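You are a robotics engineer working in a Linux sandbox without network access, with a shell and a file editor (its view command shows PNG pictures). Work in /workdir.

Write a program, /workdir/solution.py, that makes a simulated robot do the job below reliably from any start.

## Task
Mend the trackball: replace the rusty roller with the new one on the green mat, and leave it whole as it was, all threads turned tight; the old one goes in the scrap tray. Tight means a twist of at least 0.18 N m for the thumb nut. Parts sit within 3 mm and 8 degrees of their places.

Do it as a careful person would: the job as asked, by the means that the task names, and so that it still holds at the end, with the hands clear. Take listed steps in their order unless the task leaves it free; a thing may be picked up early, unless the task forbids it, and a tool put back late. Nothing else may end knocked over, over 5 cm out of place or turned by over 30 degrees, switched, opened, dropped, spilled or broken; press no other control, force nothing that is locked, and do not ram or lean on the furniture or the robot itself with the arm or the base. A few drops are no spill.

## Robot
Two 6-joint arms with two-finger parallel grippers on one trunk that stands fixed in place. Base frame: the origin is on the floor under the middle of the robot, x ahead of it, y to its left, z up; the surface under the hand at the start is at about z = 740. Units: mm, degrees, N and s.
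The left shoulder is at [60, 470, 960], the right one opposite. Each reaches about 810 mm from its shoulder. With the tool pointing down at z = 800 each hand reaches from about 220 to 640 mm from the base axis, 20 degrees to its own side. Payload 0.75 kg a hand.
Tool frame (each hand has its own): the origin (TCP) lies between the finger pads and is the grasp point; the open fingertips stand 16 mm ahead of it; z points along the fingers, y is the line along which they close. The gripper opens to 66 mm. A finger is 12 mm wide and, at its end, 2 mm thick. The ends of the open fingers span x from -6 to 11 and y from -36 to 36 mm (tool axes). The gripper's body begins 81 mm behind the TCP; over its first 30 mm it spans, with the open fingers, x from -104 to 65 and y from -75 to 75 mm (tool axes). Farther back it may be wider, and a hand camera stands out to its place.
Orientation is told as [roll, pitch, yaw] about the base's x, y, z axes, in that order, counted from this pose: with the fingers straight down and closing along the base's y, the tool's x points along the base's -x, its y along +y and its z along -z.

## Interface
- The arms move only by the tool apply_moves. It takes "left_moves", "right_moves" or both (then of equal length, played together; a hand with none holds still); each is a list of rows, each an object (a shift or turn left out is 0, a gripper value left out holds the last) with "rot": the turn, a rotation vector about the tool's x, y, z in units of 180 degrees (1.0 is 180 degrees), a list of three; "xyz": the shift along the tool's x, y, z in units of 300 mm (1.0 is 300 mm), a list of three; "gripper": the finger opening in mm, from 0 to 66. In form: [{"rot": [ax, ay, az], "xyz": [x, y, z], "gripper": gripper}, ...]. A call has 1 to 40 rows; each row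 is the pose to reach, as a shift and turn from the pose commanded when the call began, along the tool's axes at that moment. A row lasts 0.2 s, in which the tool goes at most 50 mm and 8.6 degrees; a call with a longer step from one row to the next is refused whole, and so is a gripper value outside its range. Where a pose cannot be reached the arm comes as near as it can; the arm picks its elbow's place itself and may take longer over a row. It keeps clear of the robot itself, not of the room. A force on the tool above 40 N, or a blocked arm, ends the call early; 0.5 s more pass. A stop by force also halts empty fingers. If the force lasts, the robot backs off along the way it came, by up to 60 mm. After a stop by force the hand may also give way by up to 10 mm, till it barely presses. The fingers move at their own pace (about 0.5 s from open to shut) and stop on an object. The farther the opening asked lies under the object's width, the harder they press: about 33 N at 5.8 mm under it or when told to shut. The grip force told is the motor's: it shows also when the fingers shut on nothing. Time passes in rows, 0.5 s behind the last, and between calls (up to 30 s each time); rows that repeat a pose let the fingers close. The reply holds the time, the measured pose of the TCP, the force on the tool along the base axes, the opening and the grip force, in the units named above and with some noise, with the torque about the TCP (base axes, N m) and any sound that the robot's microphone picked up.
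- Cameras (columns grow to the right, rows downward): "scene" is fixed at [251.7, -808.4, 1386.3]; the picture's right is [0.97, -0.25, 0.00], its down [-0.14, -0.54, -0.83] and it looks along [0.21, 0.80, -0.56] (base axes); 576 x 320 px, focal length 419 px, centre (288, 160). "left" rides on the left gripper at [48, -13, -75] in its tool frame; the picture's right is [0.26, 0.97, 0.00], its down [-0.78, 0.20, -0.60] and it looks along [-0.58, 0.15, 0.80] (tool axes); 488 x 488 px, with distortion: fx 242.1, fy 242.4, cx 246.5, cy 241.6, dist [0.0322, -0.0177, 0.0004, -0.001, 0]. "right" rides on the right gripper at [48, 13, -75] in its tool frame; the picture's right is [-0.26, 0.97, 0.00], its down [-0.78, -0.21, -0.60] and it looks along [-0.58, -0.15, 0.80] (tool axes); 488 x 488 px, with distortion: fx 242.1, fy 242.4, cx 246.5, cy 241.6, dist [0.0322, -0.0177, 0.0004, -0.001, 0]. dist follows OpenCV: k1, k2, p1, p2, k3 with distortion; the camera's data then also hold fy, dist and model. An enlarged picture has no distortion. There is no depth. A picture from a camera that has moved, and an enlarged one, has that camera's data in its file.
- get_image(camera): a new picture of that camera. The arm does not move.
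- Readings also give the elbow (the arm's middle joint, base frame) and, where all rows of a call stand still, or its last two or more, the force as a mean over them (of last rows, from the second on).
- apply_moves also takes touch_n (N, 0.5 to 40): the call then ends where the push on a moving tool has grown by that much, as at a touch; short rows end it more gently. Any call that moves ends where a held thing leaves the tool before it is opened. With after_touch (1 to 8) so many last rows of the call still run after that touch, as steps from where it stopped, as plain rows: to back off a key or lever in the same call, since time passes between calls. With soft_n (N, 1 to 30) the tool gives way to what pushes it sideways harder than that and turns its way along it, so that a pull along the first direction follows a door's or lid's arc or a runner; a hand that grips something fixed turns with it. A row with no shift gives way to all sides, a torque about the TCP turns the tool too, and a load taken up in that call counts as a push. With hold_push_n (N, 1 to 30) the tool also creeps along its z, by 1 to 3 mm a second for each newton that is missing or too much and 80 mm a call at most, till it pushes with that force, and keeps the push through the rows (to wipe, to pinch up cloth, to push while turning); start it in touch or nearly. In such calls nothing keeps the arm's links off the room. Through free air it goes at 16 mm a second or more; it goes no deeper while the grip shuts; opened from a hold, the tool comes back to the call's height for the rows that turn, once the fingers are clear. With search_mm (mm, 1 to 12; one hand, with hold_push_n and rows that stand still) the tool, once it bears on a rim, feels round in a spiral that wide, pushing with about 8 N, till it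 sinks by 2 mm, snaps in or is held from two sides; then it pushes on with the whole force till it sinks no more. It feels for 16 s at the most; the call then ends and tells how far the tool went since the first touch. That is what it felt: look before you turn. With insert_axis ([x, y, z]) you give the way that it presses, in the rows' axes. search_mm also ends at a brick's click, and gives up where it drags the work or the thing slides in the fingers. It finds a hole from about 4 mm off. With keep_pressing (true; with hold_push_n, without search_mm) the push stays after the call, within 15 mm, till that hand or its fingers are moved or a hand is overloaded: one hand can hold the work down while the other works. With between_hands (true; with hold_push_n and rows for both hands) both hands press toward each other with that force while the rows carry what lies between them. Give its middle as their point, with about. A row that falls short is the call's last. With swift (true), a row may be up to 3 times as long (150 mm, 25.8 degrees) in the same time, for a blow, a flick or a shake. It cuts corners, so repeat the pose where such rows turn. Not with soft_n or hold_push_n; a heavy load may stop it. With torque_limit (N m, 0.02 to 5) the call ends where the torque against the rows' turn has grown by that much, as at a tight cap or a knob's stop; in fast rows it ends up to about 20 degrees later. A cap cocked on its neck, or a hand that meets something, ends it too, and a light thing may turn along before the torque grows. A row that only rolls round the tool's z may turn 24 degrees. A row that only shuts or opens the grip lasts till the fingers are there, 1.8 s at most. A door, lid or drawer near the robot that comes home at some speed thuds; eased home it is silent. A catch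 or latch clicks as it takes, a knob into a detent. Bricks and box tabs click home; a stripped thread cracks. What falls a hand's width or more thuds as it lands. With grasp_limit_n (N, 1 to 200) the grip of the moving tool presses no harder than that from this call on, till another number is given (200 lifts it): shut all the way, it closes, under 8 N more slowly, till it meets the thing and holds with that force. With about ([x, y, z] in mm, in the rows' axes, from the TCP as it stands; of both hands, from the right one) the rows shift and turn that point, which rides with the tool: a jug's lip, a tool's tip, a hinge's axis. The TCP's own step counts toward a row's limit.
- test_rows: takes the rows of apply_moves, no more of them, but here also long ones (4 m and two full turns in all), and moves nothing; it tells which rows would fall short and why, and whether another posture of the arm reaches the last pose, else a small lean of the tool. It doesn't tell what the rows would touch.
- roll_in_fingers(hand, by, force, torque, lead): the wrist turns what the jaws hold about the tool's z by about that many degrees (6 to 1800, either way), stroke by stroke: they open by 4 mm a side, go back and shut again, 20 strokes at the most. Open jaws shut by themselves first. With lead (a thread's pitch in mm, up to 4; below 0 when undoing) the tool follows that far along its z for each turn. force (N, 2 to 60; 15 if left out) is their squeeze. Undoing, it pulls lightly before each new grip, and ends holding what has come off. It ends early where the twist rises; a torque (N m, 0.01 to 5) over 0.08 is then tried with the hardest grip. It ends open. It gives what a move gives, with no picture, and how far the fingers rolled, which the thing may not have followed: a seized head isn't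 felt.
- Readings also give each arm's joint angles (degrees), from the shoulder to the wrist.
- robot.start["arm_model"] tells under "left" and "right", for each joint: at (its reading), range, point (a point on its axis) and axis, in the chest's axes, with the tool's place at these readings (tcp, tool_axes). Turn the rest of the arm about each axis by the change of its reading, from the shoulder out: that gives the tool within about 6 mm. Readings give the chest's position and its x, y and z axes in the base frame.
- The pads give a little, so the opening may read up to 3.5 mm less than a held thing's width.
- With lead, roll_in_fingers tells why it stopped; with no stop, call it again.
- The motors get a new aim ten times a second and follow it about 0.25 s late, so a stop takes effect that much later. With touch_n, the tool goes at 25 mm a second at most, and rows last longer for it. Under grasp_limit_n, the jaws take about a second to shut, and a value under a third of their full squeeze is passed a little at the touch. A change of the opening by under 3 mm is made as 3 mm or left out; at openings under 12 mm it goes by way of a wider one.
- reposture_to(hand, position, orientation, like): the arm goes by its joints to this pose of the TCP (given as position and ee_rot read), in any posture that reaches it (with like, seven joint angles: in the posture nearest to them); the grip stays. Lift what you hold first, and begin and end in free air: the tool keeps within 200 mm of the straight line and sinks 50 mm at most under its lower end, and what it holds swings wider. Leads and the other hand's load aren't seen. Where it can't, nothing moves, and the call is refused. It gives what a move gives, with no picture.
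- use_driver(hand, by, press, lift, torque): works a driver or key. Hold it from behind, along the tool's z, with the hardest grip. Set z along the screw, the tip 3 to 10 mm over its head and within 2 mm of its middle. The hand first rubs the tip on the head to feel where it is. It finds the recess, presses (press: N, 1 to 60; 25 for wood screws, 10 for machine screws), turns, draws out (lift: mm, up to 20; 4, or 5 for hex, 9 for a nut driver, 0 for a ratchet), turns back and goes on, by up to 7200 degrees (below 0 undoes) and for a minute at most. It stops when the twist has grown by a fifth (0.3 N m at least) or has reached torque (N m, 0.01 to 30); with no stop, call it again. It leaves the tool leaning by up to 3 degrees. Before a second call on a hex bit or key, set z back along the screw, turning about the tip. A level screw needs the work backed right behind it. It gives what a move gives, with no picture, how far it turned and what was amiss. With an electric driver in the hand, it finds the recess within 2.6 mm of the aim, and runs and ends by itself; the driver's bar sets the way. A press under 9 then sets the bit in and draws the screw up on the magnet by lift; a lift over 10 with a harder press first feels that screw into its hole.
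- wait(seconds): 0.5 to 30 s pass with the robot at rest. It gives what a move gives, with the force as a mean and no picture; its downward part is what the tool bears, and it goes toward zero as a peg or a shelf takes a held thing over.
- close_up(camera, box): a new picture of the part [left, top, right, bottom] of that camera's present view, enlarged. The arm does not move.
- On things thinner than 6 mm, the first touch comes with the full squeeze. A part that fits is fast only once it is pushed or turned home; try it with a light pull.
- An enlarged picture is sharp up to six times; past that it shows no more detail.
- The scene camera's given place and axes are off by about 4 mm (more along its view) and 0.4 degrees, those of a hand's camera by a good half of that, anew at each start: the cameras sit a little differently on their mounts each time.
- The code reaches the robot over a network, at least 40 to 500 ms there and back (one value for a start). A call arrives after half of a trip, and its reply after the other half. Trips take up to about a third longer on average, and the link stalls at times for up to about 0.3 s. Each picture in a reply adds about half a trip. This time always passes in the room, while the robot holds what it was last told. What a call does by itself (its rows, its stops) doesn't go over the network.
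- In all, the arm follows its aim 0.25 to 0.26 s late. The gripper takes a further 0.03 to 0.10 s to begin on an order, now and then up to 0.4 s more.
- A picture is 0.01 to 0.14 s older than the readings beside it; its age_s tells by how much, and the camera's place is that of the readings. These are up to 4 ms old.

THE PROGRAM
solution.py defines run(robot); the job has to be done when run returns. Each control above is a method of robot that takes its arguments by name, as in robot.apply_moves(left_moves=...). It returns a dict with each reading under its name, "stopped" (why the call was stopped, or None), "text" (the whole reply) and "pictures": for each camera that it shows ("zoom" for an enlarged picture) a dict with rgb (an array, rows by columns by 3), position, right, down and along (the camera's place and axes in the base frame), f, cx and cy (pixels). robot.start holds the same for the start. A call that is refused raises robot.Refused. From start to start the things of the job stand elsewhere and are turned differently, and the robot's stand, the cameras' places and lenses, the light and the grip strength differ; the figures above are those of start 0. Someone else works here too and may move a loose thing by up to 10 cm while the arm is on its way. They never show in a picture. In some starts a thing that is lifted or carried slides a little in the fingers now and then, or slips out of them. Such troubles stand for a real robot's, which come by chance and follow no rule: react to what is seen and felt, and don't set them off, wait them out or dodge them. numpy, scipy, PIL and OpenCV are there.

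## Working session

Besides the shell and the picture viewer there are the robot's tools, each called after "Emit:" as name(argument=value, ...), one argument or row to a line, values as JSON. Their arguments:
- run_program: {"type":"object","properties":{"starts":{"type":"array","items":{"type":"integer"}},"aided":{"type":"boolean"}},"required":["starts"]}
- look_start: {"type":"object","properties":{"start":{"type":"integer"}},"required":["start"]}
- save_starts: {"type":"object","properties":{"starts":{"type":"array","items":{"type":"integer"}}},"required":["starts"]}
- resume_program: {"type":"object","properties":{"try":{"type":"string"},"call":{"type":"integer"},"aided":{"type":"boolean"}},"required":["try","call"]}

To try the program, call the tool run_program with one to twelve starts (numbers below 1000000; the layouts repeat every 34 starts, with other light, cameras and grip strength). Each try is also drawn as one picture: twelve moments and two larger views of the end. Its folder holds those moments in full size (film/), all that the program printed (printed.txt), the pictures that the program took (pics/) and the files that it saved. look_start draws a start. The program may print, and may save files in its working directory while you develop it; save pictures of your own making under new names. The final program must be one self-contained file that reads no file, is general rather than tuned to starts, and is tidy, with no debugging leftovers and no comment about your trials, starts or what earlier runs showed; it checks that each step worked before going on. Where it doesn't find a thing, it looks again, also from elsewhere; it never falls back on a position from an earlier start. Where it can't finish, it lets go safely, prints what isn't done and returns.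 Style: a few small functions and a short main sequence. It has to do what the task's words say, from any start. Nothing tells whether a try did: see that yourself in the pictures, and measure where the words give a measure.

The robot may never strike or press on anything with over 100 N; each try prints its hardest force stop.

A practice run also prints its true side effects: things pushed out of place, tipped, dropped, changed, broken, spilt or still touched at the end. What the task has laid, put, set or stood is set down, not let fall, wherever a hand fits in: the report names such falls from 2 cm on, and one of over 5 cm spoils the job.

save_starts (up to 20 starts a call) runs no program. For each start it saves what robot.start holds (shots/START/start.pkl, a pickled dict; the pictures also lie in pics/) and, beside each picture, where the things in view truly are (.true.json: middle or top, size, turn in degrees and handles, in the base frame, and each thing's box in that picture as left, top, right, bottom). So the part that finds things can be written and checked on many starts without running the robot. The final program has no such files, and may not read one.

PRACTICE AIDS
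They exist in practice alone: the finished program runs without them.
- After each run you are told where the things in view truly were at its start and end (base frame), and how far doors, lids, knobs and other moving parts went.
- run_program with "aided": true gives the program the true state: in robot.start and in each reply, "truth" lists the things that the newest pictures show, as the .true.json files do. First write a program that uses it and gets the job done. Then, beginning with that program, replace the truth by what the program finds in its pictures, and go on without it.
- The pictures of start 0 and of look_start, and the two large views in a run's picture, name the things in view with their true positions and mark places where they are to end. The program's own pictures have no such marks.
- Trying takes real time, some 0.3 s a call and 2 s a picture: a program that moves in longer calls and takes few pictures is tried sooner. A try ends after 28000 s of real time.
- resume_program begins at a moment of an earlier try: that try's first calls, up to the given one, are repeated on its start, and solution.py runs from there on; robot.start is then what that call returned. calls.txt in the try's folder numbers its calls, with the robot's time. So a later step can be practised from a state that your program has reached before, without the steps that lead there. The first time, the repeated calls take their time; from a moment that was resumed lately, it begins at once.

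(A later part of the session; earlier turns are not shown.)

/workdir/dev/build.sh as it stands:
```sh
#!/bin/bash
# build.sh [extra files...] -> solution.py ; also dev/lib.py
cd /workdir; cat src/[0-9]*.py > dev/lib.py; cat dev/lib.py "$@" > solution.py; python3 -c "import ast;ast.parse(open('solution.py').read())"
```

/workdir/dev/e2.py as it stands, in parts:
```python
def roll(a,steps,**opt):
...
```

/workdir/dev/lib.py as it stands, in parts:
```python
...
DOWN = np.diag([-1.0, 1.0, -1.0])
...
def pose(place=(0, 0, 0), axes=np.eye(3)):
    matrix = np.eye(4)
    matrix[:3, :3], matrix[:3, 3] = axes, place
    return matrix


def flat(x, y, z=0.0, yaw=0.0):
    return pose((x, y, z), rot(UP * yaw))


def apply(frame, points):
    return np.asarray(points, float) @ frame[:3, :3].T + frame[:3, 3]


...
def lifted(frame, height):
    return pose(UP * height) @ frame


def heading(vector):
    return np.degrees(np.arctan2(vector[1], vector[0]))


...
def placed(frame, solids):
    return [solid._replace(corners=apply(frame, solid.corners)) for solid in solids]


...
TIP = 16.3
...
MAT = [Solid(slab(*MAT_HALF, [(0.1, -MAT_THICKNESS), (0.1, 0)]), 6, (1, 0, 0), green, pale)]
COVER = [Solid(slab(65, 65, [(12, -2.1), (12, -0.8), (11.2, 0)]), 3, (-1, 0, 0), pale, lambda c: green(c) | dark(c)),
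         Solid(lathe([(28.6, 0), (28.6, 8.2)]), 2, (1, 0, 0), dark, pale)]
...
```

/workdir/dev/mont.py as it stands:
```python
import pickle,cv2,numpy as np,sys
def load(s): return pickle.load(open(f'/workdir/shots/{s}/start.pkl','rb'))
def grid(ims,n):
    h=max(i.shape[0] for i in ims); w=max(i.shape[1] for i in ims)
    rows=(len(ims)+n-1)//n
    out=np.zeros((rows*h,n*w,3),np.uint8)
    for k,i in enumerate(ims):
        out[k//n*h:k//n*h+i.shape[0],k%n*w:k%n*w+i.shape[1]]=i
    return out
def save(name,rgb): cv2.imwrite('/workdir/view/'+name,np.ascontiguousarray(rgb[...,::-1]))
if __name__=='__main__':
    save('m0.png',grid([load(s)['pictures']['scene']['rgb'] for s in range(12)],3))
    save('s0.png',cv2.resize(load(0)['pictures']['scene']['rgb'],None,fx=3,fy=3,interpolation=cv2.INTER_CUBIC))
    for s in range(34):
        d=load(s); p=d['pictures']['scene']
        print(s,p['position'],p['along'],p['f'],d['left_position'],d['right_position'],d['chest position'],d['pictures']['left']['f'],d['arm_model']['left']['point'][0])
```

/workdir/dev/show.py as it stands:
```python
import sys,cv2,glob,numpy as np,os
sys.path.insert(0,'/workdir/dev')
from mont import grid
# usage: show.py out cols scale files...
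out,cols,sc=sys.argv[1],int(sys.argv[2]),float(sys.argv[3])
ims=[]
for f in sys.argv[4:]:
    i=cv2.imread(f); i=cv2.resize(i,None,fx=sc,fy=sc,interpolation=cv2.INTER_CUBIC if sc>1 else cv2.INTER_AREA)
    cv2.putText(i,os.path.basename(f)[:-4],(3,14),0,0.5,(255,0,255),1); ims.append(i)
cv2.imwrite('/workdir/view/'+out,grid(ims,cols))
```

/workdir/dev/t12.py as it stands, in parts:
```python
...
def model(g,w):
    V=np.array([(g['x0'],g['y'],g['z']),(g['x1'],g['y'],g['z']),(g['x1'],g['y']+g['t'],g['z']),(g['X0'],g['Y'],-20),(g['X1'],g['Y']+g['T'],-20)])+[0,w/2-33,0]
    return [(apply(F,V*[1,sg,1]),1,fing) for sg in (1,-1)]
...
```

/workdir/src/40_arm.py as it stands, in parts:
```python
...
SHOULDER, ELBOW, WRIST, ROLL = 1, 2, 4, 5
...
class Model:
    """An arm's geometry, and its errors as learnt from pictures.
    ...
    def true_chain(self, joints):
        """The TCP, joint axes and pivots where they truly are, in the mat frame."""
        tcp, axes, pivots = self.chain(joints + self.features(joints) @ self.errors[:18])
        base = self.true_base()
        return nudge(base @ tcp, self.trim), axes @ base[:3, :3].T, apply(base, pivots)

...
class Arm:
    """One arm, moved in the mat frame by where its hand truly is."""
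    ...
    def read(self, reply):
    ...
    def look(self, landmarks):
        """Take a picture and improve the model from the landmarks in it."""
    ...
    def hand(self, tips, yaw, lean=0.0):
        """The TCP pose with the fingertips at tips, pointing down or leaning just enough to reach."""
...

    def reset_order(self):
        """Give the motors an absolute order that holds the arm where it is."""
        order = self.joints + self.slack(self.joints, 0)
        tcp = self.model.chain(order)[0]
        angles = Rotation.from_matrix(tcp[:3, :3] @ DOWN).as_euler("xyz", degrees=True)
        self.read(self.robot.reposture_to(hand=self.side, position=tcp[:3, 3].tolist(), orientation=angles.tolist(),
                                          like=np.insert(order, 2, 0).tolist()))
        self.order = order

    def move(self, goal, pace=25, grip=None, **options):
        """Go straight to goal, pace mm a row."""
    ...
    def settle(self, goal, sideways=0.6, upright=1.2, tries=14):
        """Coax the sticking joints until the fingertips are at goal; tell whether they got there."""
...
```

Emit:
resume_program(
  try="007_start9",
  call=92,
  aided=true,
)

```text
start 9: the program ran to its end; ended at 240 s after 57 calls; force stops 0; side effects: none; picture: runs/008_start9/film.png
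truly, at the start (base frame, mm): roller middle [332.0, 104.0, 753.0], turned 31.0 degrees; yellow ball middle [445.0, 130.0, 786.0], turned -90.0 degrees; trackball cover middle [445.0, 130.0, 799.0], turned -90.0 degrees; thumb nut middle [397.0, 178.0, 804.0], turned -90.0 degrees; thumb nut middle [493.0, 82.0, 804.0], turned -90.0 degrees; scrap tray top [485.0, -44.0, 751.0], turned 122.0 degrees; scrap tray middle [485.0, -44.0, 758.0], turned 122.0 degrees; trackball case middle [445.0, 130.0, 777.0], turned -90.0 degrees; green mat middle [415.0, 130.0, 751.0], turned -90.0 degrees; yellow cloth middle [403.0, -297.0, 759.0], its own corners [[445.0, -399.0, 741.0], [428.0, -291.0, 741.0], [294.0, -209.0, 742.0], [481.0, -293.0, 742.0]], 25% lying open; gamepad leaflet middle [719.0, 240.0, 873.0], turned -90.0 degrees; trackball leaflet middle [719.0, -195.0, 873.0], turned -90.0 degrees; pink arcade button middle [505.0, 510.0, 756.0], turned 90.0 degrees
truly, at the end (base frame, mm): roller middle [332.0, 105.0, 754.0], turned 31.0 degrees; yellow ball middle [445.0, 130.0, 786.0], turned -90.0 degrees; trackball cover middle [445.0, 130.0, 799.0], turned -90.0 degrees; thumb nut middle [398.0, 178.0, 810.0], turned -60.0 degrees; thumb nut middle [493.0, 82.0, 804.0], turned -90.0 degrees; scrap tray top [485.0, -44.0, 751.0], turned 122.0 degrees; trackball case middle [445.0, 130.0, 777.0], turned -90.0 degrees; green mat middle [415.0, 130.0, 751.0], turned -90.0 degrees; yellow cloth middle [403.0, -297.0, 759.0], its own corners [[445.0, -399.0, 741.0], [428.0, -291.0, 741.0], [294.0, -209.0, 742.0], [481.0, -293.0, 742.0]], 25% lying open; scrap tray middle [485.0, -44.0, 758.0], turned 122.0 degrees; gamepad leaflet middle [719.0, 240.0, 873.0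], turned -90.0 degrees; pocket spray middle [305.0, -507.0, 783.0], turned -90.0 degrees; trackball leaflet middle [719.0, -195.0, 873.0], turned -90.0 degrees; yellow arcade button middle [649.0, 510.0, 756.0], turned 90.0 degrees; white arcade button middle [577.0, 578.0, 756.0], turned 90.0 degrees
.0, 807.0], 121.0, 0), ('thumb nut', [493.0, 82.0, 804.0], -90.0, 0), ('trackball case', [445.0, 130.0, 777.0], -90.0, 0)]
 # 31 tip [-17.6  48.2  56.8] rot [-0.1 -0.3 75.1] w 24.1 g 15.6 F [5.2, -4.3, 5.0] M [-0.03, 0.16, 0.02]  
183.6 [('thumb nut', [397.0, 178.0, 807.0], -59.0, 0), ('thumb nut', [493.0, 82.0, 804.0], -90.0, 0), ('trackball case', [445.0, 130.0, 777.0], -90.0, 0)]
 # 34 tip [-17.5  47.9  57.3] rot [-0.2 -0.3 74.5] w 24.1 g 13.1 F [-3.2, 2.3, 2.9] M [-0.04, -0.24, -0.09]  
190.8 [('thumb nut', [397.0, 178.0, 808.0], 120.0, 0), ('thumb nut', [493.0, 82.0, 804.0], -90.0, 0), ('trackball case', [445.0, 130.0, 777.0], -90.0, 0)]
 # 37 tip [-17.5  48.2  57.3] rot [-0.2 -0.3 74.9] w 24.1 g 12.8 F [-4.5, 2.9, 3.0] M [-0.08, -0.29, -0.11]  
197.4 [('thumb nut', [397.0, 178.0, 808.0], -60.0, 0), ('thumb nut', [493.0, 82.0, 804.0], -90.0, 0), ('trackball case', [445.0, 130.0, 777.0], -90.0, 0)]
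 # 40 tip [-17.5  48.   57.5] rot [-0.2 -0.4 74.7] w 24.1 g 12.5 F [-3.3, 1.7, 2.7] M [-0.06, -0.23, -0.09]  
204.2 [('thumb nut', [397.0, 178.0, 809.0], 120.0, 0), ('thumb nut', [493.0, 82.0, 804.0], -90.0, 0), ('trackball case', [445.0, 130.0, 777.0], -90.0, 0)]
 # 43 tip [-17.4  47.7  58. ] rot [-0.2 -0.4 74.4] w 24.1 g 13.3 F [2.9, -1.9, 4.2] M [0.2, 0.02, -0.09]  
210.9 [('thumb nut', [397.0, 178.0, 809.0], -61.0, 0), ('thumb nut', [493.0, 82.0, 804.0], -90.0, 0), ('trackball case', [445.0, 130.0, 777.0], -90.0, 0)]
 # 46 tip [-17.3  48.2  57.9] rot [-0.3 -0.3 74.9] w 24.1 g 15.4 F [1.6, -0.4, 4.8] M [-0.04, -0.26, -0.13]  
217.1 [('thumb nut', [397.0, 178.0, 810.0], 120.0, 0), ('thumb nut', [493.0, 82.0, 804.0], -90.0, 0), ('trackball case', [445.0, 130.0, 777.0], -90.0, 0)]
 # 49 tip [-16.9  47.5  57.7] rot [-0.4 -0.6 75.1] w 24.1 g 12.9 F [-3.3, 2.4, 1.3] M [-0.15, -0.19, -0.03]  
223.4 [('thumb nut', [398.0, 178.0, 810.0], -60.0, 0), ('thumb nut', [493.0, 82.0, 804.0], -90.0, 0), ('trackball case', [445.0, 130.0, 777.0], -90.0, 0)]
 # 52 tip [-17.2  47.3  57.9] rot [-0.3 -0.5 74.7] w 24.1 g 13.0 F [2.8, -1.8, 2.6] M [0.33, 0.24, -0.07]  
229.8 [('thumb nut', [398.0, 178.0, 810.0], 120.0, 0), ('thumb nut', [493.0, 82.0, 804.0], -90.0, 0), ('trackball case', [445.0, 130.0, 777.0], -90.0, 0)]
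 # 55 tip [-17.1  47.7  57.9] rot [-0.3 -0.4 75. ] w 24.1 g 11.9 F [-2.9, 2.3, 0.5] M [-0.23, -0.17, 0.02]  
236.2 [('thumb nut', [398.0, 178.0, 810.0], -60.0, 0), ('thumb nut', [493.0, 82.0, 804.0], -90.0, 0), ('trackball case', [445.0, 130.0, 777.0], -90.0, 0)]
```

```bash
cd /workdir; cut -c1-170 runs/008_start9/printed.txt | head -30; ls runs/008_start9/pics | tail -5; python3 dev/show.py a.png 2 1.5 $(ls runs/008_start9/pics/*left.png | sed -n '8p;$p')
```

```text
/workdir/runs/008_start9 True
 # 1 tip [-17.4  47.7  54.2] rot [  -0.3   -0.2 -104.4] w 40.0 g 0.1 F [4.9, -4.5, -1.4] M [0.08, 0.18, 0.05]  
 # 2 tip [-17.9  48.1  53.9] rot [  -0.2   -0.1 -104.5] w 23.7 g 32.4 F [4.0, -4.3, -0.5] M [0.12, 0.41, 0.03]  
 # 3 tip [-17.9  48.1  54. ] rot [ -0.1  -0.2 -99.9] w 23.7 g 32.5 F [0.6, -0.5, 0.5] M [-0.26, -0.07, -0.04]  
('thumb nut', [397.0, 178.0, 804.0], -85.0, 0)
 # 5 tip [-17.9  48.1  54. ] rot [ -0.1  -0.2 -94.7] w 23.7 g 32.9 F [-0.5, -0.4, -0.2] M [-0.22, -0.03, -0.04]  
('thumb nut', [397.0, 178.0, 804.0], -80.0, 0)
 # 7 tip [-18.   48.1  54. ] rot [ -0.1  -0.2 -89.8] w 23.7 g 32.6 F [1.1, 0.3, 0.1] M [-0.21, 0.02, 0.0]  
('thumb nut', [397.0, 178.0, 804.0], -75.0, 0)
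 # 9 tip [-18.   48.1  54. ] rot [ -0.1  -0.2 -85.4] w 23.7 g 33.5 F [3.6, -4.2, -0.5] M [0.35, 0.11, -0.11]  
('thumb nut', [397.0, 178.0, 804.0], -71.0, 0)
 # 11 tip [-18.   48.1  54.1] rot [ -0.1  -0.3 -79.9] w 23.7 g 32.9 F [1.5, 0.2, 0.3] M [-0.24, -0.02, 0.01]  
('thumb nut', [397.0, 178.0, 804.0], -65.0, 0)
 # 13 tip [-18.   48.1  54.1] rot [ -0.1  -0.2 -75.4] w 23.7 g 33.4 F [4.2, -4.6, 0.4] M [0.39, 0.15, -0.11]  
('thumb nut', [397.0, 178.0, 804.0], -61.0, 0)
 # 15 tip [-17.8  48.4  54.2] rot [  -0.1   -0.2 -104.4] w 35.7 g 0.0 F [-0.3, -0.3, -1.8] M [-0.14, -0.08, 0.07]  
 # 16 tip [-18.1  47.5  54.7] rot [-0.2 -0.2 74.9] w 24.1 g 15.0 F [2.7, -2.8, -0.3] M [0.03, 0.12, 0.01]  
150.9 [('thumb nut', [397.0, 178.0, 805.0], 119.0, 0), ('thumb nut', [493.0, 82.0, 804.0], -90.0, 0), ('trackball case', [445.0, 130.0, 777.0], -90.0, 0)]
 # 19 tip [-17.7  48.2  55.4] rot [-0.1 -0.2 74.8] w 24.1 g 15.0 F [6.3, -5.0, 3.5] M [0.33, 0.31, -0.06]  
157.3 [('thumb nut', [397.0, 178.0, 805.0], -60.0, 0), ('thumb nut', [493.0, 82.0, 804.0], -90.0, 0), ('trackball case', [445.0, 130.0, 777.0], -90.0, 0)]
 # 22 tip [-18.1  47.5  55.8] rot [-0.2 -0.2 75.3] w 24.1 g 15.3 F [0.8, -0.5, 1.6] M [-0.03, 0.13, -0.01]  
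164.1 [('thumb nut', [397.0, 178.0, 806.0], 120.0, 0), ('thumb nut', [493.0, 82.0, 804.0], -90.0, 0), ('trackball case', [445.0, 130.0, 777.0], -90.0, 0)]
 # 25 tip [-18.   47.2  56.4] rot [-0.3 -0.2 74.8] w 24.1 g 15.5 F [6.4, -6.8, 5.1] M [0.33, 0.31, -0.14]  
170.6 [('thumb nut', [397.0, 178.0, 806.0], -60.0, 0), ('thumb nut', [493.0, 82.0, 804.0], -90.0, 0), ('trackball case', [445.0, 130.0, 777.0], -90.0, 0)]
 # 28 tip [-17.7  48.2  56.6] rot [-0.2 -0.2 74.7] w 24.1 g 12.9 F [-1.7, 2.3, 1.8] M [-0.05, -0.11, -0.05]  
177.2 [('thumb nut', [397.0, 178.0, 807.0], 121.0, 0), ('thumb nut', [493.0, 82.0, 804.0], -90.0, 0), ('trackball case', [445.0, 130.0, 777.0], -90.0, 0)]
 # 31 tip [-17.6  48.2  56.8] rot [-0.1 -0.3 75.1] w 24.1 g 15.6 F [5.2, -4.3, 5.0] M [-0.03, 0.16, 0.02]  
183.6 [('thumb nut', [397.0, 178.0, 807.0], -59.0, 0), ('thumb nut', [493.0, 82.0, 804.0], -90.0, 0), ('trackball case', [445.0, 130.0, 777.0], -90.0, 0)]
 # 34 tip [-17.5  47.9  57.3] rot [-0.2 -0.3 74.5] w 24.1 g 13.1 F [-3.2, 2.3, 2.9] M [-0.04, -0.24, -0.09]  
190.8 [('thumb nut', [397.0, 178.0, 808.0], 120.0, 0), ('thumb nut', [493.0, 82.0, 804.0], -90.0, 0), ('trackball case', [445.0, 130.0, 777.0], -90.0, 0)]
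175_left.png
179_left.json
179_left.png
182_left.json
182_left.png
```

View /workdir/view/a.png

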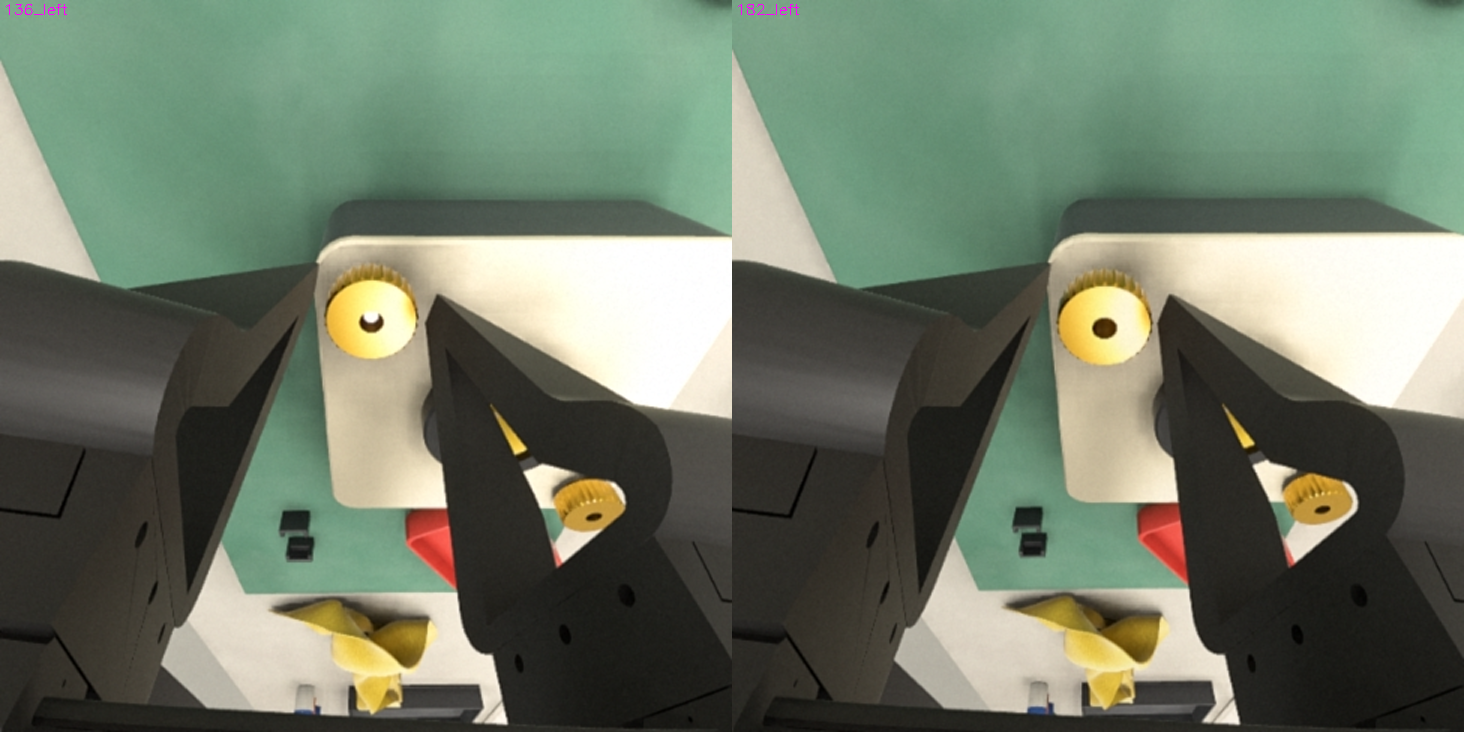

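```bash
cd /workdir; head -2 runs/008_start9/calls.txt; tail -2 runs/008_start9/calls.txt
cat > dev/devtools.py <<'E'


import pickle, os, sys, copy, time as _time, traceback
np.set_printoptions(precision=1, suppress=True, linewidth=200)
class Spy:
    def __init__(s, robot):
        s.r=robot; s.start=robot.start; s.Refused=robot.Refused; s.log=[]; s.n=0; s.arms={}; s.snaps={}; s.memo={}
    def snap(s):
        s.snaps[s.n]=({k:({**a.model.__dict__,'sightings':list(a.model.sightings)},{x:y for x,y in a.__dict__.items() if x not in('robot','model','reply')}) for k,a in s.arms.items()},copy.deepcopy(s.memo))
    def __getattr__(s, name):
        def call(**kw):
            s.snap()
            r=getattr(s.r,name)(**kw); s.n+=1; s.log.append((name,kw,r)); return r
        return call
    def dump(s):
        s.snap(); pickle.dump((s.start,s.log),open('log.pkl','wb')); pickle.dump(s.snaps,open('snaps.pkl','wb'))
    def truth(s,*words):
        for name,kw,r in s.log[::-1]:
            if r.get('truth'):
                t=r['truth']; t=t if isinstance(t,list) else [e for v in t.values() if isinstance(v,list) for e in v]
                return [(e['name'],e['centre'],e['yaw'],e['tilt']) for e in t if 'tilt' in e and any(w in e['name'] for w in words)]
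    def resume(s,run,call):
        snaps=pickle.load(open(f'/workdir/runs/{run}/snaps.pkl','rb')); arms,s.memo=snaps[call]; s.n=call
        s.snaps={k:v for k,v in snaps.items() if k<call}
        for side,(m,d) in arms.items():
            a=Arm.__new__(Arm); a.__dict__.update(d); a.robot=s; a.model=Model.__new__(Model); a.model.__dict__.update(m); s.arms[side]=a
            if side+'_position' in s.start: a.read(s.start)
        return s.arms.get('left'),s.arms.get('right')
_arm_init=Arm.__init__
def _spy_init(a,robot,side,*r): _arm_init(a,robot,side,*r); robot.arms[side]=a
Arm.__init__=_spy_init
_arm_look=Arm.look
SHOTS=[]
def _spy_look(a,*r,**k):
    p=_arm_look(a,*r,**k); SHOTS.append((a.robot.n,a.side,a.robot.log[-1][2]['pictures'],p.camera,a.tcp,a.width)); cv2.imwrite(f'look_{a.robot.n:04d}.png',p.rgb[...,::-1].astype(np.uint8)); return p
Arm.look=_spy_look
def state(a,tag=''):
    r=a.reply; T=a.tcp
    print(tag,'#',a.robot.n,'tip',apply(T,(0,0,TIP)),'rot',Rotation.from_matrix(T[:3,:3]@DOWN).as_euler('zyx',degrees=True)[::-1],'w',a.width,'g',r[a.side+'_grasp_force'],'F',r[a.side+'_wrist_force'],'M',r[a.side+'_moment'],r['stopped'] or '',[l for l in r['text'].split('\n') if not l.startswith(('left','right','chest','time','stopped'))] or '')
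def run(robot):
    spy=Spy(robot)
    try: experiment(spy)
    except Exception: traceback.print_exc(file=sys.stdout)
    spy.dump(); pickle.dump(SHOTS,open('shots.pkl','wb'))
E
python3 - <<'E'
import re
p='/workdir/src/40_arm.py'; s=open(p).read()
s=s.replace('''    def reset_order(self):''','''    def roll(self, steps, pace=23, **options):
        """Play steps (turn, opening): roll the hand anticlockwise as seen from above, then set the fingers."""
        rows, angle = [], 0.0
        for turn, opening in steps:
            count = int(np.ceil(abs(turn) / pace))
            rows += [{"rot": [0, 0, (angle - turn * min(k, count) / count) / 180]} for k in range(1, count + 2) if count]
            angle -= turn
            if opening is not None:
                rows.append({"rot": [0, 0, angle / 180], "gripper": float(opening)})
        self.read(self.robot.apply_moves(**{self.side + "_moves": rows}, **options))
        self.order = self.order + np.eye(6)[ROLL] * angle

    def reset_order(self):''')
open(p,'w').write(s)
E
cat > dev/e3.py <<'E'
def experiment(robot):
    d=pickle.load(open('/workdir/runs/007_start9/m1.pkl','rb')); robot.n=92
    for side in d:
        a=Arm.__new__(Arm); a.robot=robot; a.side=side; a.model=Model.__new__(Model); a.model.__dict__.update(d[side][0]); a.order=d[side][1]; a.read(robot.start); robot.arms[side]=a
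    L=robot.arms['left']
    marks=MAT+placed(flat(30,0,50.5),COVER)
    j=L.joints[5]; L.roll([(-60,None)]); print('roll joint',j,L.joints[5],L.order[5])
    for i in range(5):
        L.roll([(0,22),(225,34),(-225,None)]);L.roll([(0,22),(225,34),(-225,None)])
    L.look(marks); print(robot.truth('nut'))
    L.roll([(0,21),(60,None)]); state(L)
    L.move(lifted(L.tcp,25),pace=3); state(L); L.look(marks); print(robot.truth('nut','case','cover'))
    L.move(L.hand((-90,110,82),-45)); L.move(L.hand((-90,110,15),-45)); L.look(marks); state(L)
    L.move(L.hand((-90,110,1),-45),pace=3); state(L); L.look(marks); print(robot.truth('nut'))
    L.roll([(0,40)]); L.look(marks); print(robot.truth('nut'))
    L.move(L.hand((-90,110,100),-45)); L.move(L.hand((-18,48,90),-45)); L.look(marks)
    sh=L.model.true_chain(L.joints)[2][SHOULDER]; yaw=heading(np.array([78,-48,0])-sh)
    print('yaw',yaw,'auto lean',np.degrees(np.arccos(-L.hand((78,-48,56),yaw)[2,2])))
    G=L.hand((78,-48,61),yaw,17)@pose((0,0,5))
    L.move(lifted(G,25)); L.settle(lifted(G,25)); L.look(marks); L.move(G,pace=5); print(L.settle(G)); state(L); L.look(marks)
    for half in (30,45,60,90):
        L.roll([(-half,34)])
        for i in range(2):
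            L.roll([(0,22)]); state(L,'shut'); L.roll([(2*half,None)]); state(L); L.roll([(0,34),(-2*half,None)]); robot.get_image(camera='left'); print(half,robot.truth('nut','case'))
        L.roll([(half,34)])
E
dev/build.sh dev/devtools.py dev/e3.py
```

```text
1 0.3 s get_image
2 1.5 s reposture_to
148 239.6 s apply_moves
149 239.8 s get_image
```

Emit:
resume_program(
  try="007_start9",
  call=92,
  aided=true,
)

```text
start 9: the program ran to its end; ended at 288 s after 74 calls; force stops 0; side effects: none; picture: runs/009_start9/film.png
truly, at the start (base frame, mm): roller middle [332.0, 104.0, 753.0], turned 31.0 degrees; yellow ball middle [445.0, 130.0, 786.0], turned -90.0 degrees; trackball cover middle [445.0, 130.0, 799.0], turned -90.0 degrees; thumb nut middle [397.0, 178.0, 804.0], turned -90.0 degrees; thumb nut middle [493.0, 82.0, 804.0], turned -90.0 degrees; scrap tray top [485.0, -44.0, 751.0], turned 122.0 degrees; scrap tray middle [485.0, -44.0, 758.0], turned 122.0 degrees; trackball case middle [445.0, 130.0, 777.0], turned -90.0 degrees; green mat middle [415.0, 130.0, 751.0], turned -90.0 degrees; yellow cloth middle [403.0, -297.0, 759.0], its own corners [[445.0, -399.0, 741.0], [428.0, -291.0, 741.0], [294.0, -209.0, 742.0], [481.0, -293.0, 742.0]], 25% lying open; gamepad leaflet middle [719.0, 240.0, 873.0], turned -90.0 degrees; trackball leaflet middle [719.0, -195.0, 873.0], turned -90.0 degrees; pink arcade button middle [505.0, 510.0, 756.0], turned 90.0 degrees
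truly, at the end (base frame, mm): roller middle [332.0, 105.0, 754.0], turned 31.0 degrees; yellow ball middle [444.0, 130.0, 786.0], turned -91.0 degrees; trackball cover middle [444.0, 129.0, 799.0], turned -91.0 degrees; thumb nut middle [325.0, 240.0, 754.0], turned 43.0 degrees; thumb nut middle [492.0, 82.0, 806.0], turned 61.0 degrees; scrap tray top [485.0, -44.0, 751.0], turned 122.0 degrees; trackball case middle [444.0, 130.0, 777.0], turned -91.0 degrees; green mat middle [415.0, 130.0, 751.0], turned -90.0 degrees; scrap tray middle [485.0, -44.0, 758.0], turned 122.0 degrees; yellow cloth middle [403.0, -297.0, 759.0], its own corners [[445.0, -399.0, 741.0], [428.0, -291.0, 741.0], [294.0, -209.0, 742.0], [481.0, -293.0, 742.0]], 25% lying open; gamepad leaflet middle [719.0, 240.0, 873.0], turned -90.0 degrees; pocket spray middle [305.0, -507.0, 783.0], turned -90.0 degrees; trackball leaflet middle [719.0, -195.0, 873.0], turned -90.0 degrees; dusting brush middle [305.0, -570.0, 777.0], turned -90.0 degrees
8 g 18.2 F [-2.6, 2.6, -0.1] M [0.12, -0.35, -0.11]  
30 [('thumb nut', [493.0, 82.0, 804.0], -30.0, 0), ('trackball case', [445.0, 130.0, 777.0], -90.0, 0)]
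shut # 132 tip [ 78.3 -48.6  56. ] rot [-11.3 -12.5 -72.7] w 25.1 g 18.6 F [-8.3, 6.5, -0.5] M [-0.27, -0.26, -0.03]  
 # 133 tip [ 77.7 -49.3  56. ] rot [-11.3 -12.5 -13.8] w 24.8 g 18.4 F [1.5, -0.6, 0.5] M [0.39, 0.0, -0.12]  
30 [('thumb nut', [493.0, 82.0, 804.0], 30.0, 0), ('trackball case', [445.0, 130.0, 777.0], -90.0, 0)]
shut # 138 tip [ 78.  -50.9  57. ] rot [-11.7 -12.8 -87.8] w 25.6 g 26.5 F [9.1, -8.4, 2.3] M [0.25, 0.13, 0.02]  
 # 139 tip [ 78.5 -49.6  56.8] rot [-11.6 -12.7   1.2] w 25.3 g 18.7 F [-0.6, 0.2, 0.3] M [0.09, -0.24, -0.09]  
45 [('thumb nut', [493.0, 82.0, 805.0], 108.0, 0), ('trackball case', [445.0, 130.0, 777.0], -90.0, 0)]
shut # 142 tip [ 77.9 -50.   56.8] rot [-11.6 -12.6 -88. ] w 25.2 g 21.6 F [-5.1, 3.4, 0.7] M [-0.17, -0.28, -0.01]  
 # 143 tip [ 77.8 -49.7  56.7] rot [-11.5 -12.6   1.1] w 25.2 g 18.8 F [6.3, -7.1, 2.9] M [0.54, 0.2, -0.11]  
45 [('thumb nut', [492.0, 82.0, 805.0], -165.0, 0), ('trackball case', [445.0, 130.0, 777.0], -90.0, 0)]
shut # 148 tip [ 76.5 -53.1  57.6] rot [ -11.9  -12.6 -103.2] w 25.9 g 25.3 F [7.3, -10.1, 2.3] M [0.26, 0.26, 0.0]  
 # 149 tip [ 77.5 -49.7  56.9] rot [-11.4 -12.6  16.3] w 25.3 g 19.1 F [1.4, -1.8, 0.5] M [0.31, 0.02, -0.07]  
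60 [('thumb nut', [492.0, 81.0, 805.0], -59.0, 0), ('trackball case', [444.0, 130.0, 777.0], -91.0, 0)]
shut # 152 tip [ 76.9 -51.9  57.1] rot [ -11.8  -12.5 -103.3] w 25.5 g 20.2 F [2.0, -3.5, 1.2] M [0.1, 0.0, -0.07]  
 # 153 tip [ 77.7 -49.8  56.5] rot [-11.4 -12.7  16.1] w 25.3 g 19.4 F [-4.8, 4.4, -1.1] M [0.06, -0.21, -0.07]  
60 [('thumb nut', [492.0, 81.0, 805.0], 60.0, 0), ('trackball case', [444.0, 130.0, 777.0], -91.0, 0)]
shut # 158 tip [ 77.4 -49.7  56.7] rot [ -11.5  -12.5 -132.9] w 25.6 g 19.9 F [-4.3, 3.8, -0.1] M [-0.19, -0.3, 0.02]  
 # 159 tip [ 76.6 -50.9  56.3] rot [-11.5 -12.6  46.2] w 25.5 g 20.0 F [-2.7, 1.7, 0.1] M [0.17, 0.06, -0.09]  
90 [('thumb nut', [492.0, 81.0, 806.0], -119.0, 0), ('trackball case', [444.0, 130.0, 777.0], -91.0, 0)]
shut # 162 tip [ 77.5 -50.1  56.6] rot [ -11.5  -12.6 -132.8] w 25.5 g 22.0 F [-1.3, 0.8, -1.3] M [-0.18, -0.29, 0.01]  
 # 163 tip [ 76.8 -50.7  56.4] rot [-11.6 -12.5  46.1] w 25.3 g 22.2 F [-1.3, -0.8, -0.4] M [0.31, 0.14, -0.06]  
90 [('thumb nut', [492.0, 82.0, 806.0], 61.0, 0), ('trackball case', [444.0, 130.0, 777.0], -91.0, 0)]
```

```bash
cd /workdir; cut -c1-200 runs/009_start9/printed.txt | head -16; ls runs/009_start9; python3 dev/show.py a.png 4 0.9 $(ls runs/009_start9/look*.png | sed -n '2,9p')
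```

```text
roll joint -3.0948081725794734 -62.48260696936278 57.29700336864364
[('thumb nut', [398.0, 178.0, 810.0], -17.0, 0), ('thumb nut', [493.0, 82.0, 804.0], -90.0, 0)]
 # 105 tip [-17.7  47.1  57.3] rot [ -0.3  -0.3 -45. ] w 24.6 g 20.0 F [-2.3, 3.0, 1.2] M [-0.17, -0.19, 0.01]  
 # 106 tip [-21.1  50.1  76.6] rot [  0.2   0.3 -44.9] w 24.6 g 20.4 F [-1.9, 1.9, -5.9] M [-0.09, -0.04, 0.02]  
[('trackball cover', [445.0, 130.0, 799.0], -90.0, 0), ('thumb nut', [394.0, 181.0, 829.0], 43.0, 1), ('thumb nut', [493.0, 82.0, 804.0], -90.0, 0), ('trackball case', [445.0, 130.0, 777.0], -90.0, 0)
 # 110 tip [-89.8 108.7  17.4] rot [ -0.2  -0.1 -45. ] w 24.6 g 19.6 F [3.4, -3.4, 2.6] M [0.22, 0.23, 0.0]  
 # 111 tip [-89.1 109.    3.1] rot [ -0.1  -0.3 -45. ] w 24.6 g 20.3 F [-0.4, 1.5, 2.0] M [-0.18, -0.14, 0.01]  
[('thumb nut', [326.0, 240.0, 756.0], 43.0, 0)]
[('thumb nut', [325.0, 240.0, 754.0], 43.0, 0)]
yaw -41.66678604276231 auto lean 0.0
True
 # 125 tip [ 79.3 -48.5  56.9] rot [-11.2 -12.7 -43.1] w 39.6 g 0.1 F [4.6, -2.4, 1.5] M [-0.05, -0.06, -0.01]  
shut # 128 tip [ 78.5 -49.3  56. ] rot [-11.5 -12.6 -73. ] w 25.1 g 18.7 F [-1.1, 1.9, 0.6] M [-0.24, -0.22, -0.01]  
 # 129 tip [ 78.  -49.2  55.5] rot [-11.4 -12.6 -13.8] w 24.8 g 18.2 F [-2.6, 2.6, -0.1] M [0.12, -0.35, -0.11]  
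30 [('thumb nut', [493.0, 82.0, 804.0], -30.0, 0), ('trackball case', [445.0, 130.0, 777.0], -90.0, 0)]
shut # 132 tip [ 78.3 -48.6  56. ] rot [-11.3 -12.5 -72.7] w 25.1 g 18.6 F [-8.3, 6.5, -0.5] M [-0.27, -0.26, -0.03]  
calls.txt
film
film.png
log.pkl
look_0104.png
look_0107.png
look_0110.png
look_0112.png
look_0114.png
look_0117.png
look_0124.png
look_0126.png
pics
printed.txt
shots.pkl
snaps.pkl
solution.py
```

View /workdir/view/a.png

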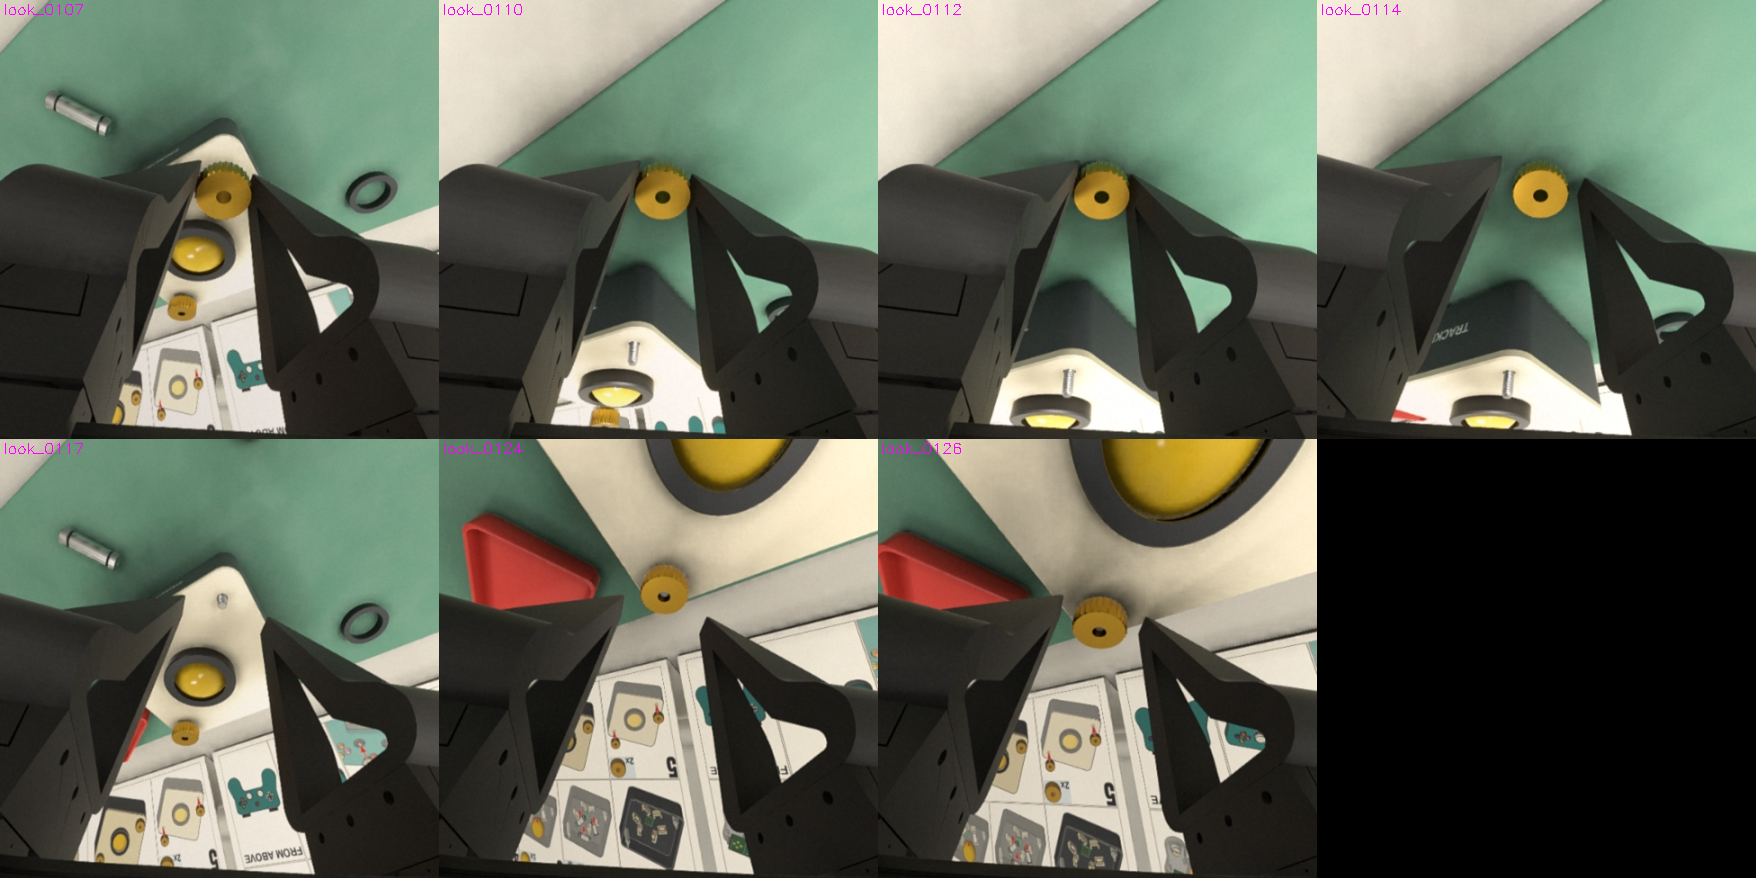

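```bash
cd /workdir; sed -i 's/self.order = self.order + np.eye(6)\[ROLL\] \* angle/self.order = self.order - np.eye(6)[ROLL] * angle/' src/40_arm.py; tail -1 runs/009_start9/calls.txt
cat > dev/e4.py <<'E'
def experiment(robot):
    L,R=robot.resume('009_start9',166)
    marks=MAT
    L.roll([(-60,34)])
    for i in range(4):
        L.roll([(0,22),(120,34),(-120,None)]*2)
        L.roll([(0,22),(120,34),(-120,None)])
        robot.get_image(camera='left'); print(robot.truth('nut','case'))
    L.roll([(60,None),(0,21)]); state(L)
    G=L.tcp
    for h in (3,6,9,12): L.settle(lifted(G,h),1,1.5,4); state(L)
    L.move(lifted(G,25)); L.look(marks); print(robot.truth('nut','case'))
    P=G.copy(); P[:3,3]+=np.array([-100,70,-56.5])-[78,-48,0]
    L.move(lifted(P,85)); L.move(lifted(P,10)); L.settle(P); state(L); L.roll([(0,40)]); L.look(marks); print(robot.truth('nut'))
    L.move(lifted(P,100),grip=66)
    G=L.hand((29.3,-0.3,52.5),-45); L.move(lifted(G,40)); L.look(marks); L.settle(lifted(G,15)); L.look(marks); L.settle(G); state(L); L.look(marks)
    L.roll([(0,0)]); state(L); L.look(marks)
    for h in (3,6,9,12,15,18): L.settle(lifted(G,h),.7,1.5,4); state(L)
    L.look(marks); print(robot.truth('cover','case','ball'))
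    L.move(lifted(G,30)); P=L.hand((-20,205,6),-45); L.move(lifted(P,75)); L.move(lifted(P,10)); L.settle(P); state(L); L.look(marks); L.roll([(0,66)]); L.look(marks); print(robot.truth('cover'))
    L.move(lifted(P,110))
    for p,y in [((30,0,110),-45),((30,0,90),45),((30,0,90),-135)]:
        L.move(L.hand(p,y)); L.look(marks)
    print('end',robot.n)
E
dev/build.sh dev/devtools.py dev/e4.py
```

```text
166 287.9 s apply_moves
```

Emit:
resume_program(
  try="009_start9",
  call=166,
  aided=true,
)

```text
start 9: the program ran to its end; ended at 472 s after 107 calls; force stops 0; side effects: none; picture: runs/010_start9/film.png
truly, at the start (base frame, mm): roller middle [332.0, 104.0, 753.0], turned 31.0 degrees; yellow ball middle [445.0, 130.0, 786.0], turned -90.0 degrees; trackball cover middle [445.0, 130.0, 799.0], turned -90.0 degrees; thumb nut middle [397.0, 178.0, 804.0], turned -90.0 degrees; thumb nut middle [493.0, 82.0, 804.0], turned -90.0 degrees; scrap tray top [485.0, -44.0, 751.0], turned 122.0 degrees; scrap tray middle [485.0, -44.0, 758.0], turned 122.0 degrees; trackball case middle [445.0, 130.0, 777.0], turned -90.0 degrees; green mat middle [415.0, 130.0, 751.0], turned -90.0 degrees; yellow cloth middle [403.0, -297.0, 759.0], its own corners [[445.0, -399.0, 741.0], [428.0, -291.0, 741.0], [294.0, -209.0, 742.0], [481.0, -293.0, 742.0]], 25% lying open; gamepad leaflet middle [719.0, 240.0, 873.0], turned -90.0 degrees; trackball leaflet middle [719.0, -195.0, 873.0], turned -90.0 degrees; pink arcade button middle [505.0, 510.0, 756.0], turned 90.0 degrees
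truly, at the end (base frame, mm): roller middle [332.0, 105.0, 754.0], turned 31.0 degrees; roller middle [430.0, 107.0, 769.0], turned 149.0 degrees; roller middle [470.0, 130.0, 769.0], turned -91.0 degrees; yellow ball middle [444.0, 130.0, 786.0], turned -91.0 degrees; trackball cover middle [395.0, 336.0, 753.0], turned -91.0 degrees; thumb nut middle [330.0, 251.0, 754.0], turned 39.0 degrees; thumb nut middle [314.0, 198.0, 754.0], turned 60.0 degrees; rusty roller middle [431.0, 153.0, 769.0], turned 29.0 degrees; scrap tray top [485.0, -44.0, 751.0], turned 122.0 degrees; trackball case middle [444.0, 130.0, 777.0], turned -91.0 degrees; green mat middle [415.0, 130.0, 751.0], turned -90.0 degrees; scrap tray middle [485.0, -44.0, 758.0], turned 122.0 degrees; yellow cloth middle [403.0, -297.0, 759.0], its own corners [[445.0, -399.0, 741.0], [428.0, -291.0, 741.0], [294.0, -209.0, 742.0], [481.0, -293.0, 742.0]], 25% lying open; gamepad leaflet middle [719.0, 240.0, 873.0], turned -90.0 degrees; pocket spray middle [305.0, -507.0, 783.0], turned -90.0 degrees; dusting brush middle [305.0, -570.0, 777.0], turned -90.0 degrees
), ('trackball case', [444.0, 130.0, 777.0], -91.0, 0)]
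[('thumb nut', [491.0, 81.0, 808.0], 59.0, 0), ('trackball case', [444.0, 130.0, 777.0], -91.0, 0)]
[('thumb nut', [491.0, 81.0, 809.0], 59.0, 0), ('trackball case', [443.0, 130.0, 777.0], -91.0, 0)]
[('thumb nut', [490.0, 81.0, 810.0], 56.0, 0), ('trackball case', [443.0, 130.0, 777.0], -91.0, 0)]
 # 180 tip [ 77.  -50.6  56.6] rot [-11.6 -12.5 -43.1] w 24.1 g 22.3 F [-2.3, 1.5, 1.2] M [0.02, -0.11, -0.02]  
 # 184 tip [ 76.7 -49.7  59. ] rot [-11.4 -12.3 -43. ] w 24.1 g 21.9 F [2.3, -1.4, -0.8] M [0.29, 0.25, -0.03]  
 # 188 tip [ 77.  -49.9  62.2] rot [-11.4 -12.3 -42.8] w 24.1 g 21.7 F [-0.8, 0.1, -4.4] M [-0.1, 0.0, 0.03]  
 # 192 tip [ 77.6 -50.6  65.4] rot [-11.6 -12.4 -43.4] w 24.1 g 21.7 F [3.1, -3.1, -3.3] M [-0.03, 0.06, 0.01]  
 # 194 tip [ 77.5 -50.5  67.9] rot [-11.6 -12.4 -42.9] w 24.1 g 22.0 F [6.6, -6.4, -2.4] M [0.04, 0.02, 0.0]  
[('thumb nut', [489.0, 83.0, 829.0], 60.0, 1), ('trackball case', [443.0, 130.0, 777.0], -91.0, 0)]
 # 212 tip [-99.8  66.2   2.6] rot [-12.2 -12.8 -43.2] w 24.1 g 21.8 F [6.7, -8.0, 4.9] M [-0.08, -0.16, -0.09]  
[('thumb nut', [325.0, 240.0, 754.0], 43.0, 0), ('thumb nut', [314.0, 198.0, 754.0], 60.0, 0)]
 # 229 tip [29.6  0.1 51.6] rot [  0.2   0.2 -45. ] w 66.0 g 0.1 F [2.6, -2.3, -2.1] M [-0.03, -0.15, -0.04]  
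 # 231 tip [29.2 -0.2 51.7] rot [  0.1   0.2 -45. ] w 55.9 g 33.1 F [5.3, -5.0, 0.1] M [0.23, 0.17, 0.02]  
 # 234 tip [28.8 -0.7 54.5] rot [ -0.    0.2 -44.9] w 55.9 g 32.8 F [1.9, -2.3, -4.2] M [-0.18, -0.24, 0.01]  
 # 236 tip [29.3 -0.9 57.2] rot [  0.2   0.2 -45.2] w 55.9 g 33.0 F [11.8, -9.9, -2.1] M [0.14, 0.29, 0.02]  
 # 239 tip [28.7 -0.1 61. ] rot [  0.3   0.3 -45. ] w 55.9 g 33.1 F [0.2, -0.4, -4.5] M [-0.09, -0.23, 0.04]  
 # 243 tip [28.6 -0.1 63.5] rot [  0.3   0.3 -45. ] w 55.9 g 32.8 F [0.8, -2.1, -4.0] M [-0.12, -0.2, 0.06]  
 # 247 tip [30.2 -0.4 68.3] rot [  0.1   0.  -45.1] w 55.9 g 33.2 F [0.1, -0.9, -1.7] M [-0.09, -0.2, 0.02]  
 # 251 tip [28.7  0.4 70.5] rot [  0.3   0.4 -45. ] w 55.9 g 32.7 F [-6.5, 6.7, -3.0] M [-0.01, 0.01, -0.04]  
[('yellow ball', [444.0, 130.0, 786.0], -91.0, 0), ('trackball cover', [444.0, 131.0, 818.0], -91.0, 0), ('trackball case', [444.0, 130.0, 777.0], -91.0, 0), ('trackball leaflet', [719.0, -195.0, 873.0], -90.0, 0)]
 # 263 tip [-19.9 204.7   5.6] rot [ -0.1   0.  -44.7] w 55.9 g 33.0 F [-6.0, 2.3, -2.7] M [-0.04, -0.3, -0.07]  
[('trackball cover', [395.0, 336.0, 753.0], -91.0, 0)]
end 273
```

```bash
cd /workdir; ls runs/010_start9/look*; python3 dev/show.py a.png 3 1.2 $(ls runs/010_start9/look*.png | sed -n '6,7p;9,12p')
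```

```text
runs/010_start9/look_0196.png
runs/010_start9/look_0214.png
runs/010_start9/look_0217.png
runs/010_start9/look_0224.png
runs/010_start9/look_0230.png
runs/010_start9/look_0232.png
runs/010_start9/look_0252.png
runs/010_start9/look_0264.png
runs/010_start9/look_0266.png
runs/010_start9/look_0269.png
runs/010_start9/look_0271.png
runs/010_start9/look_0273.png
```

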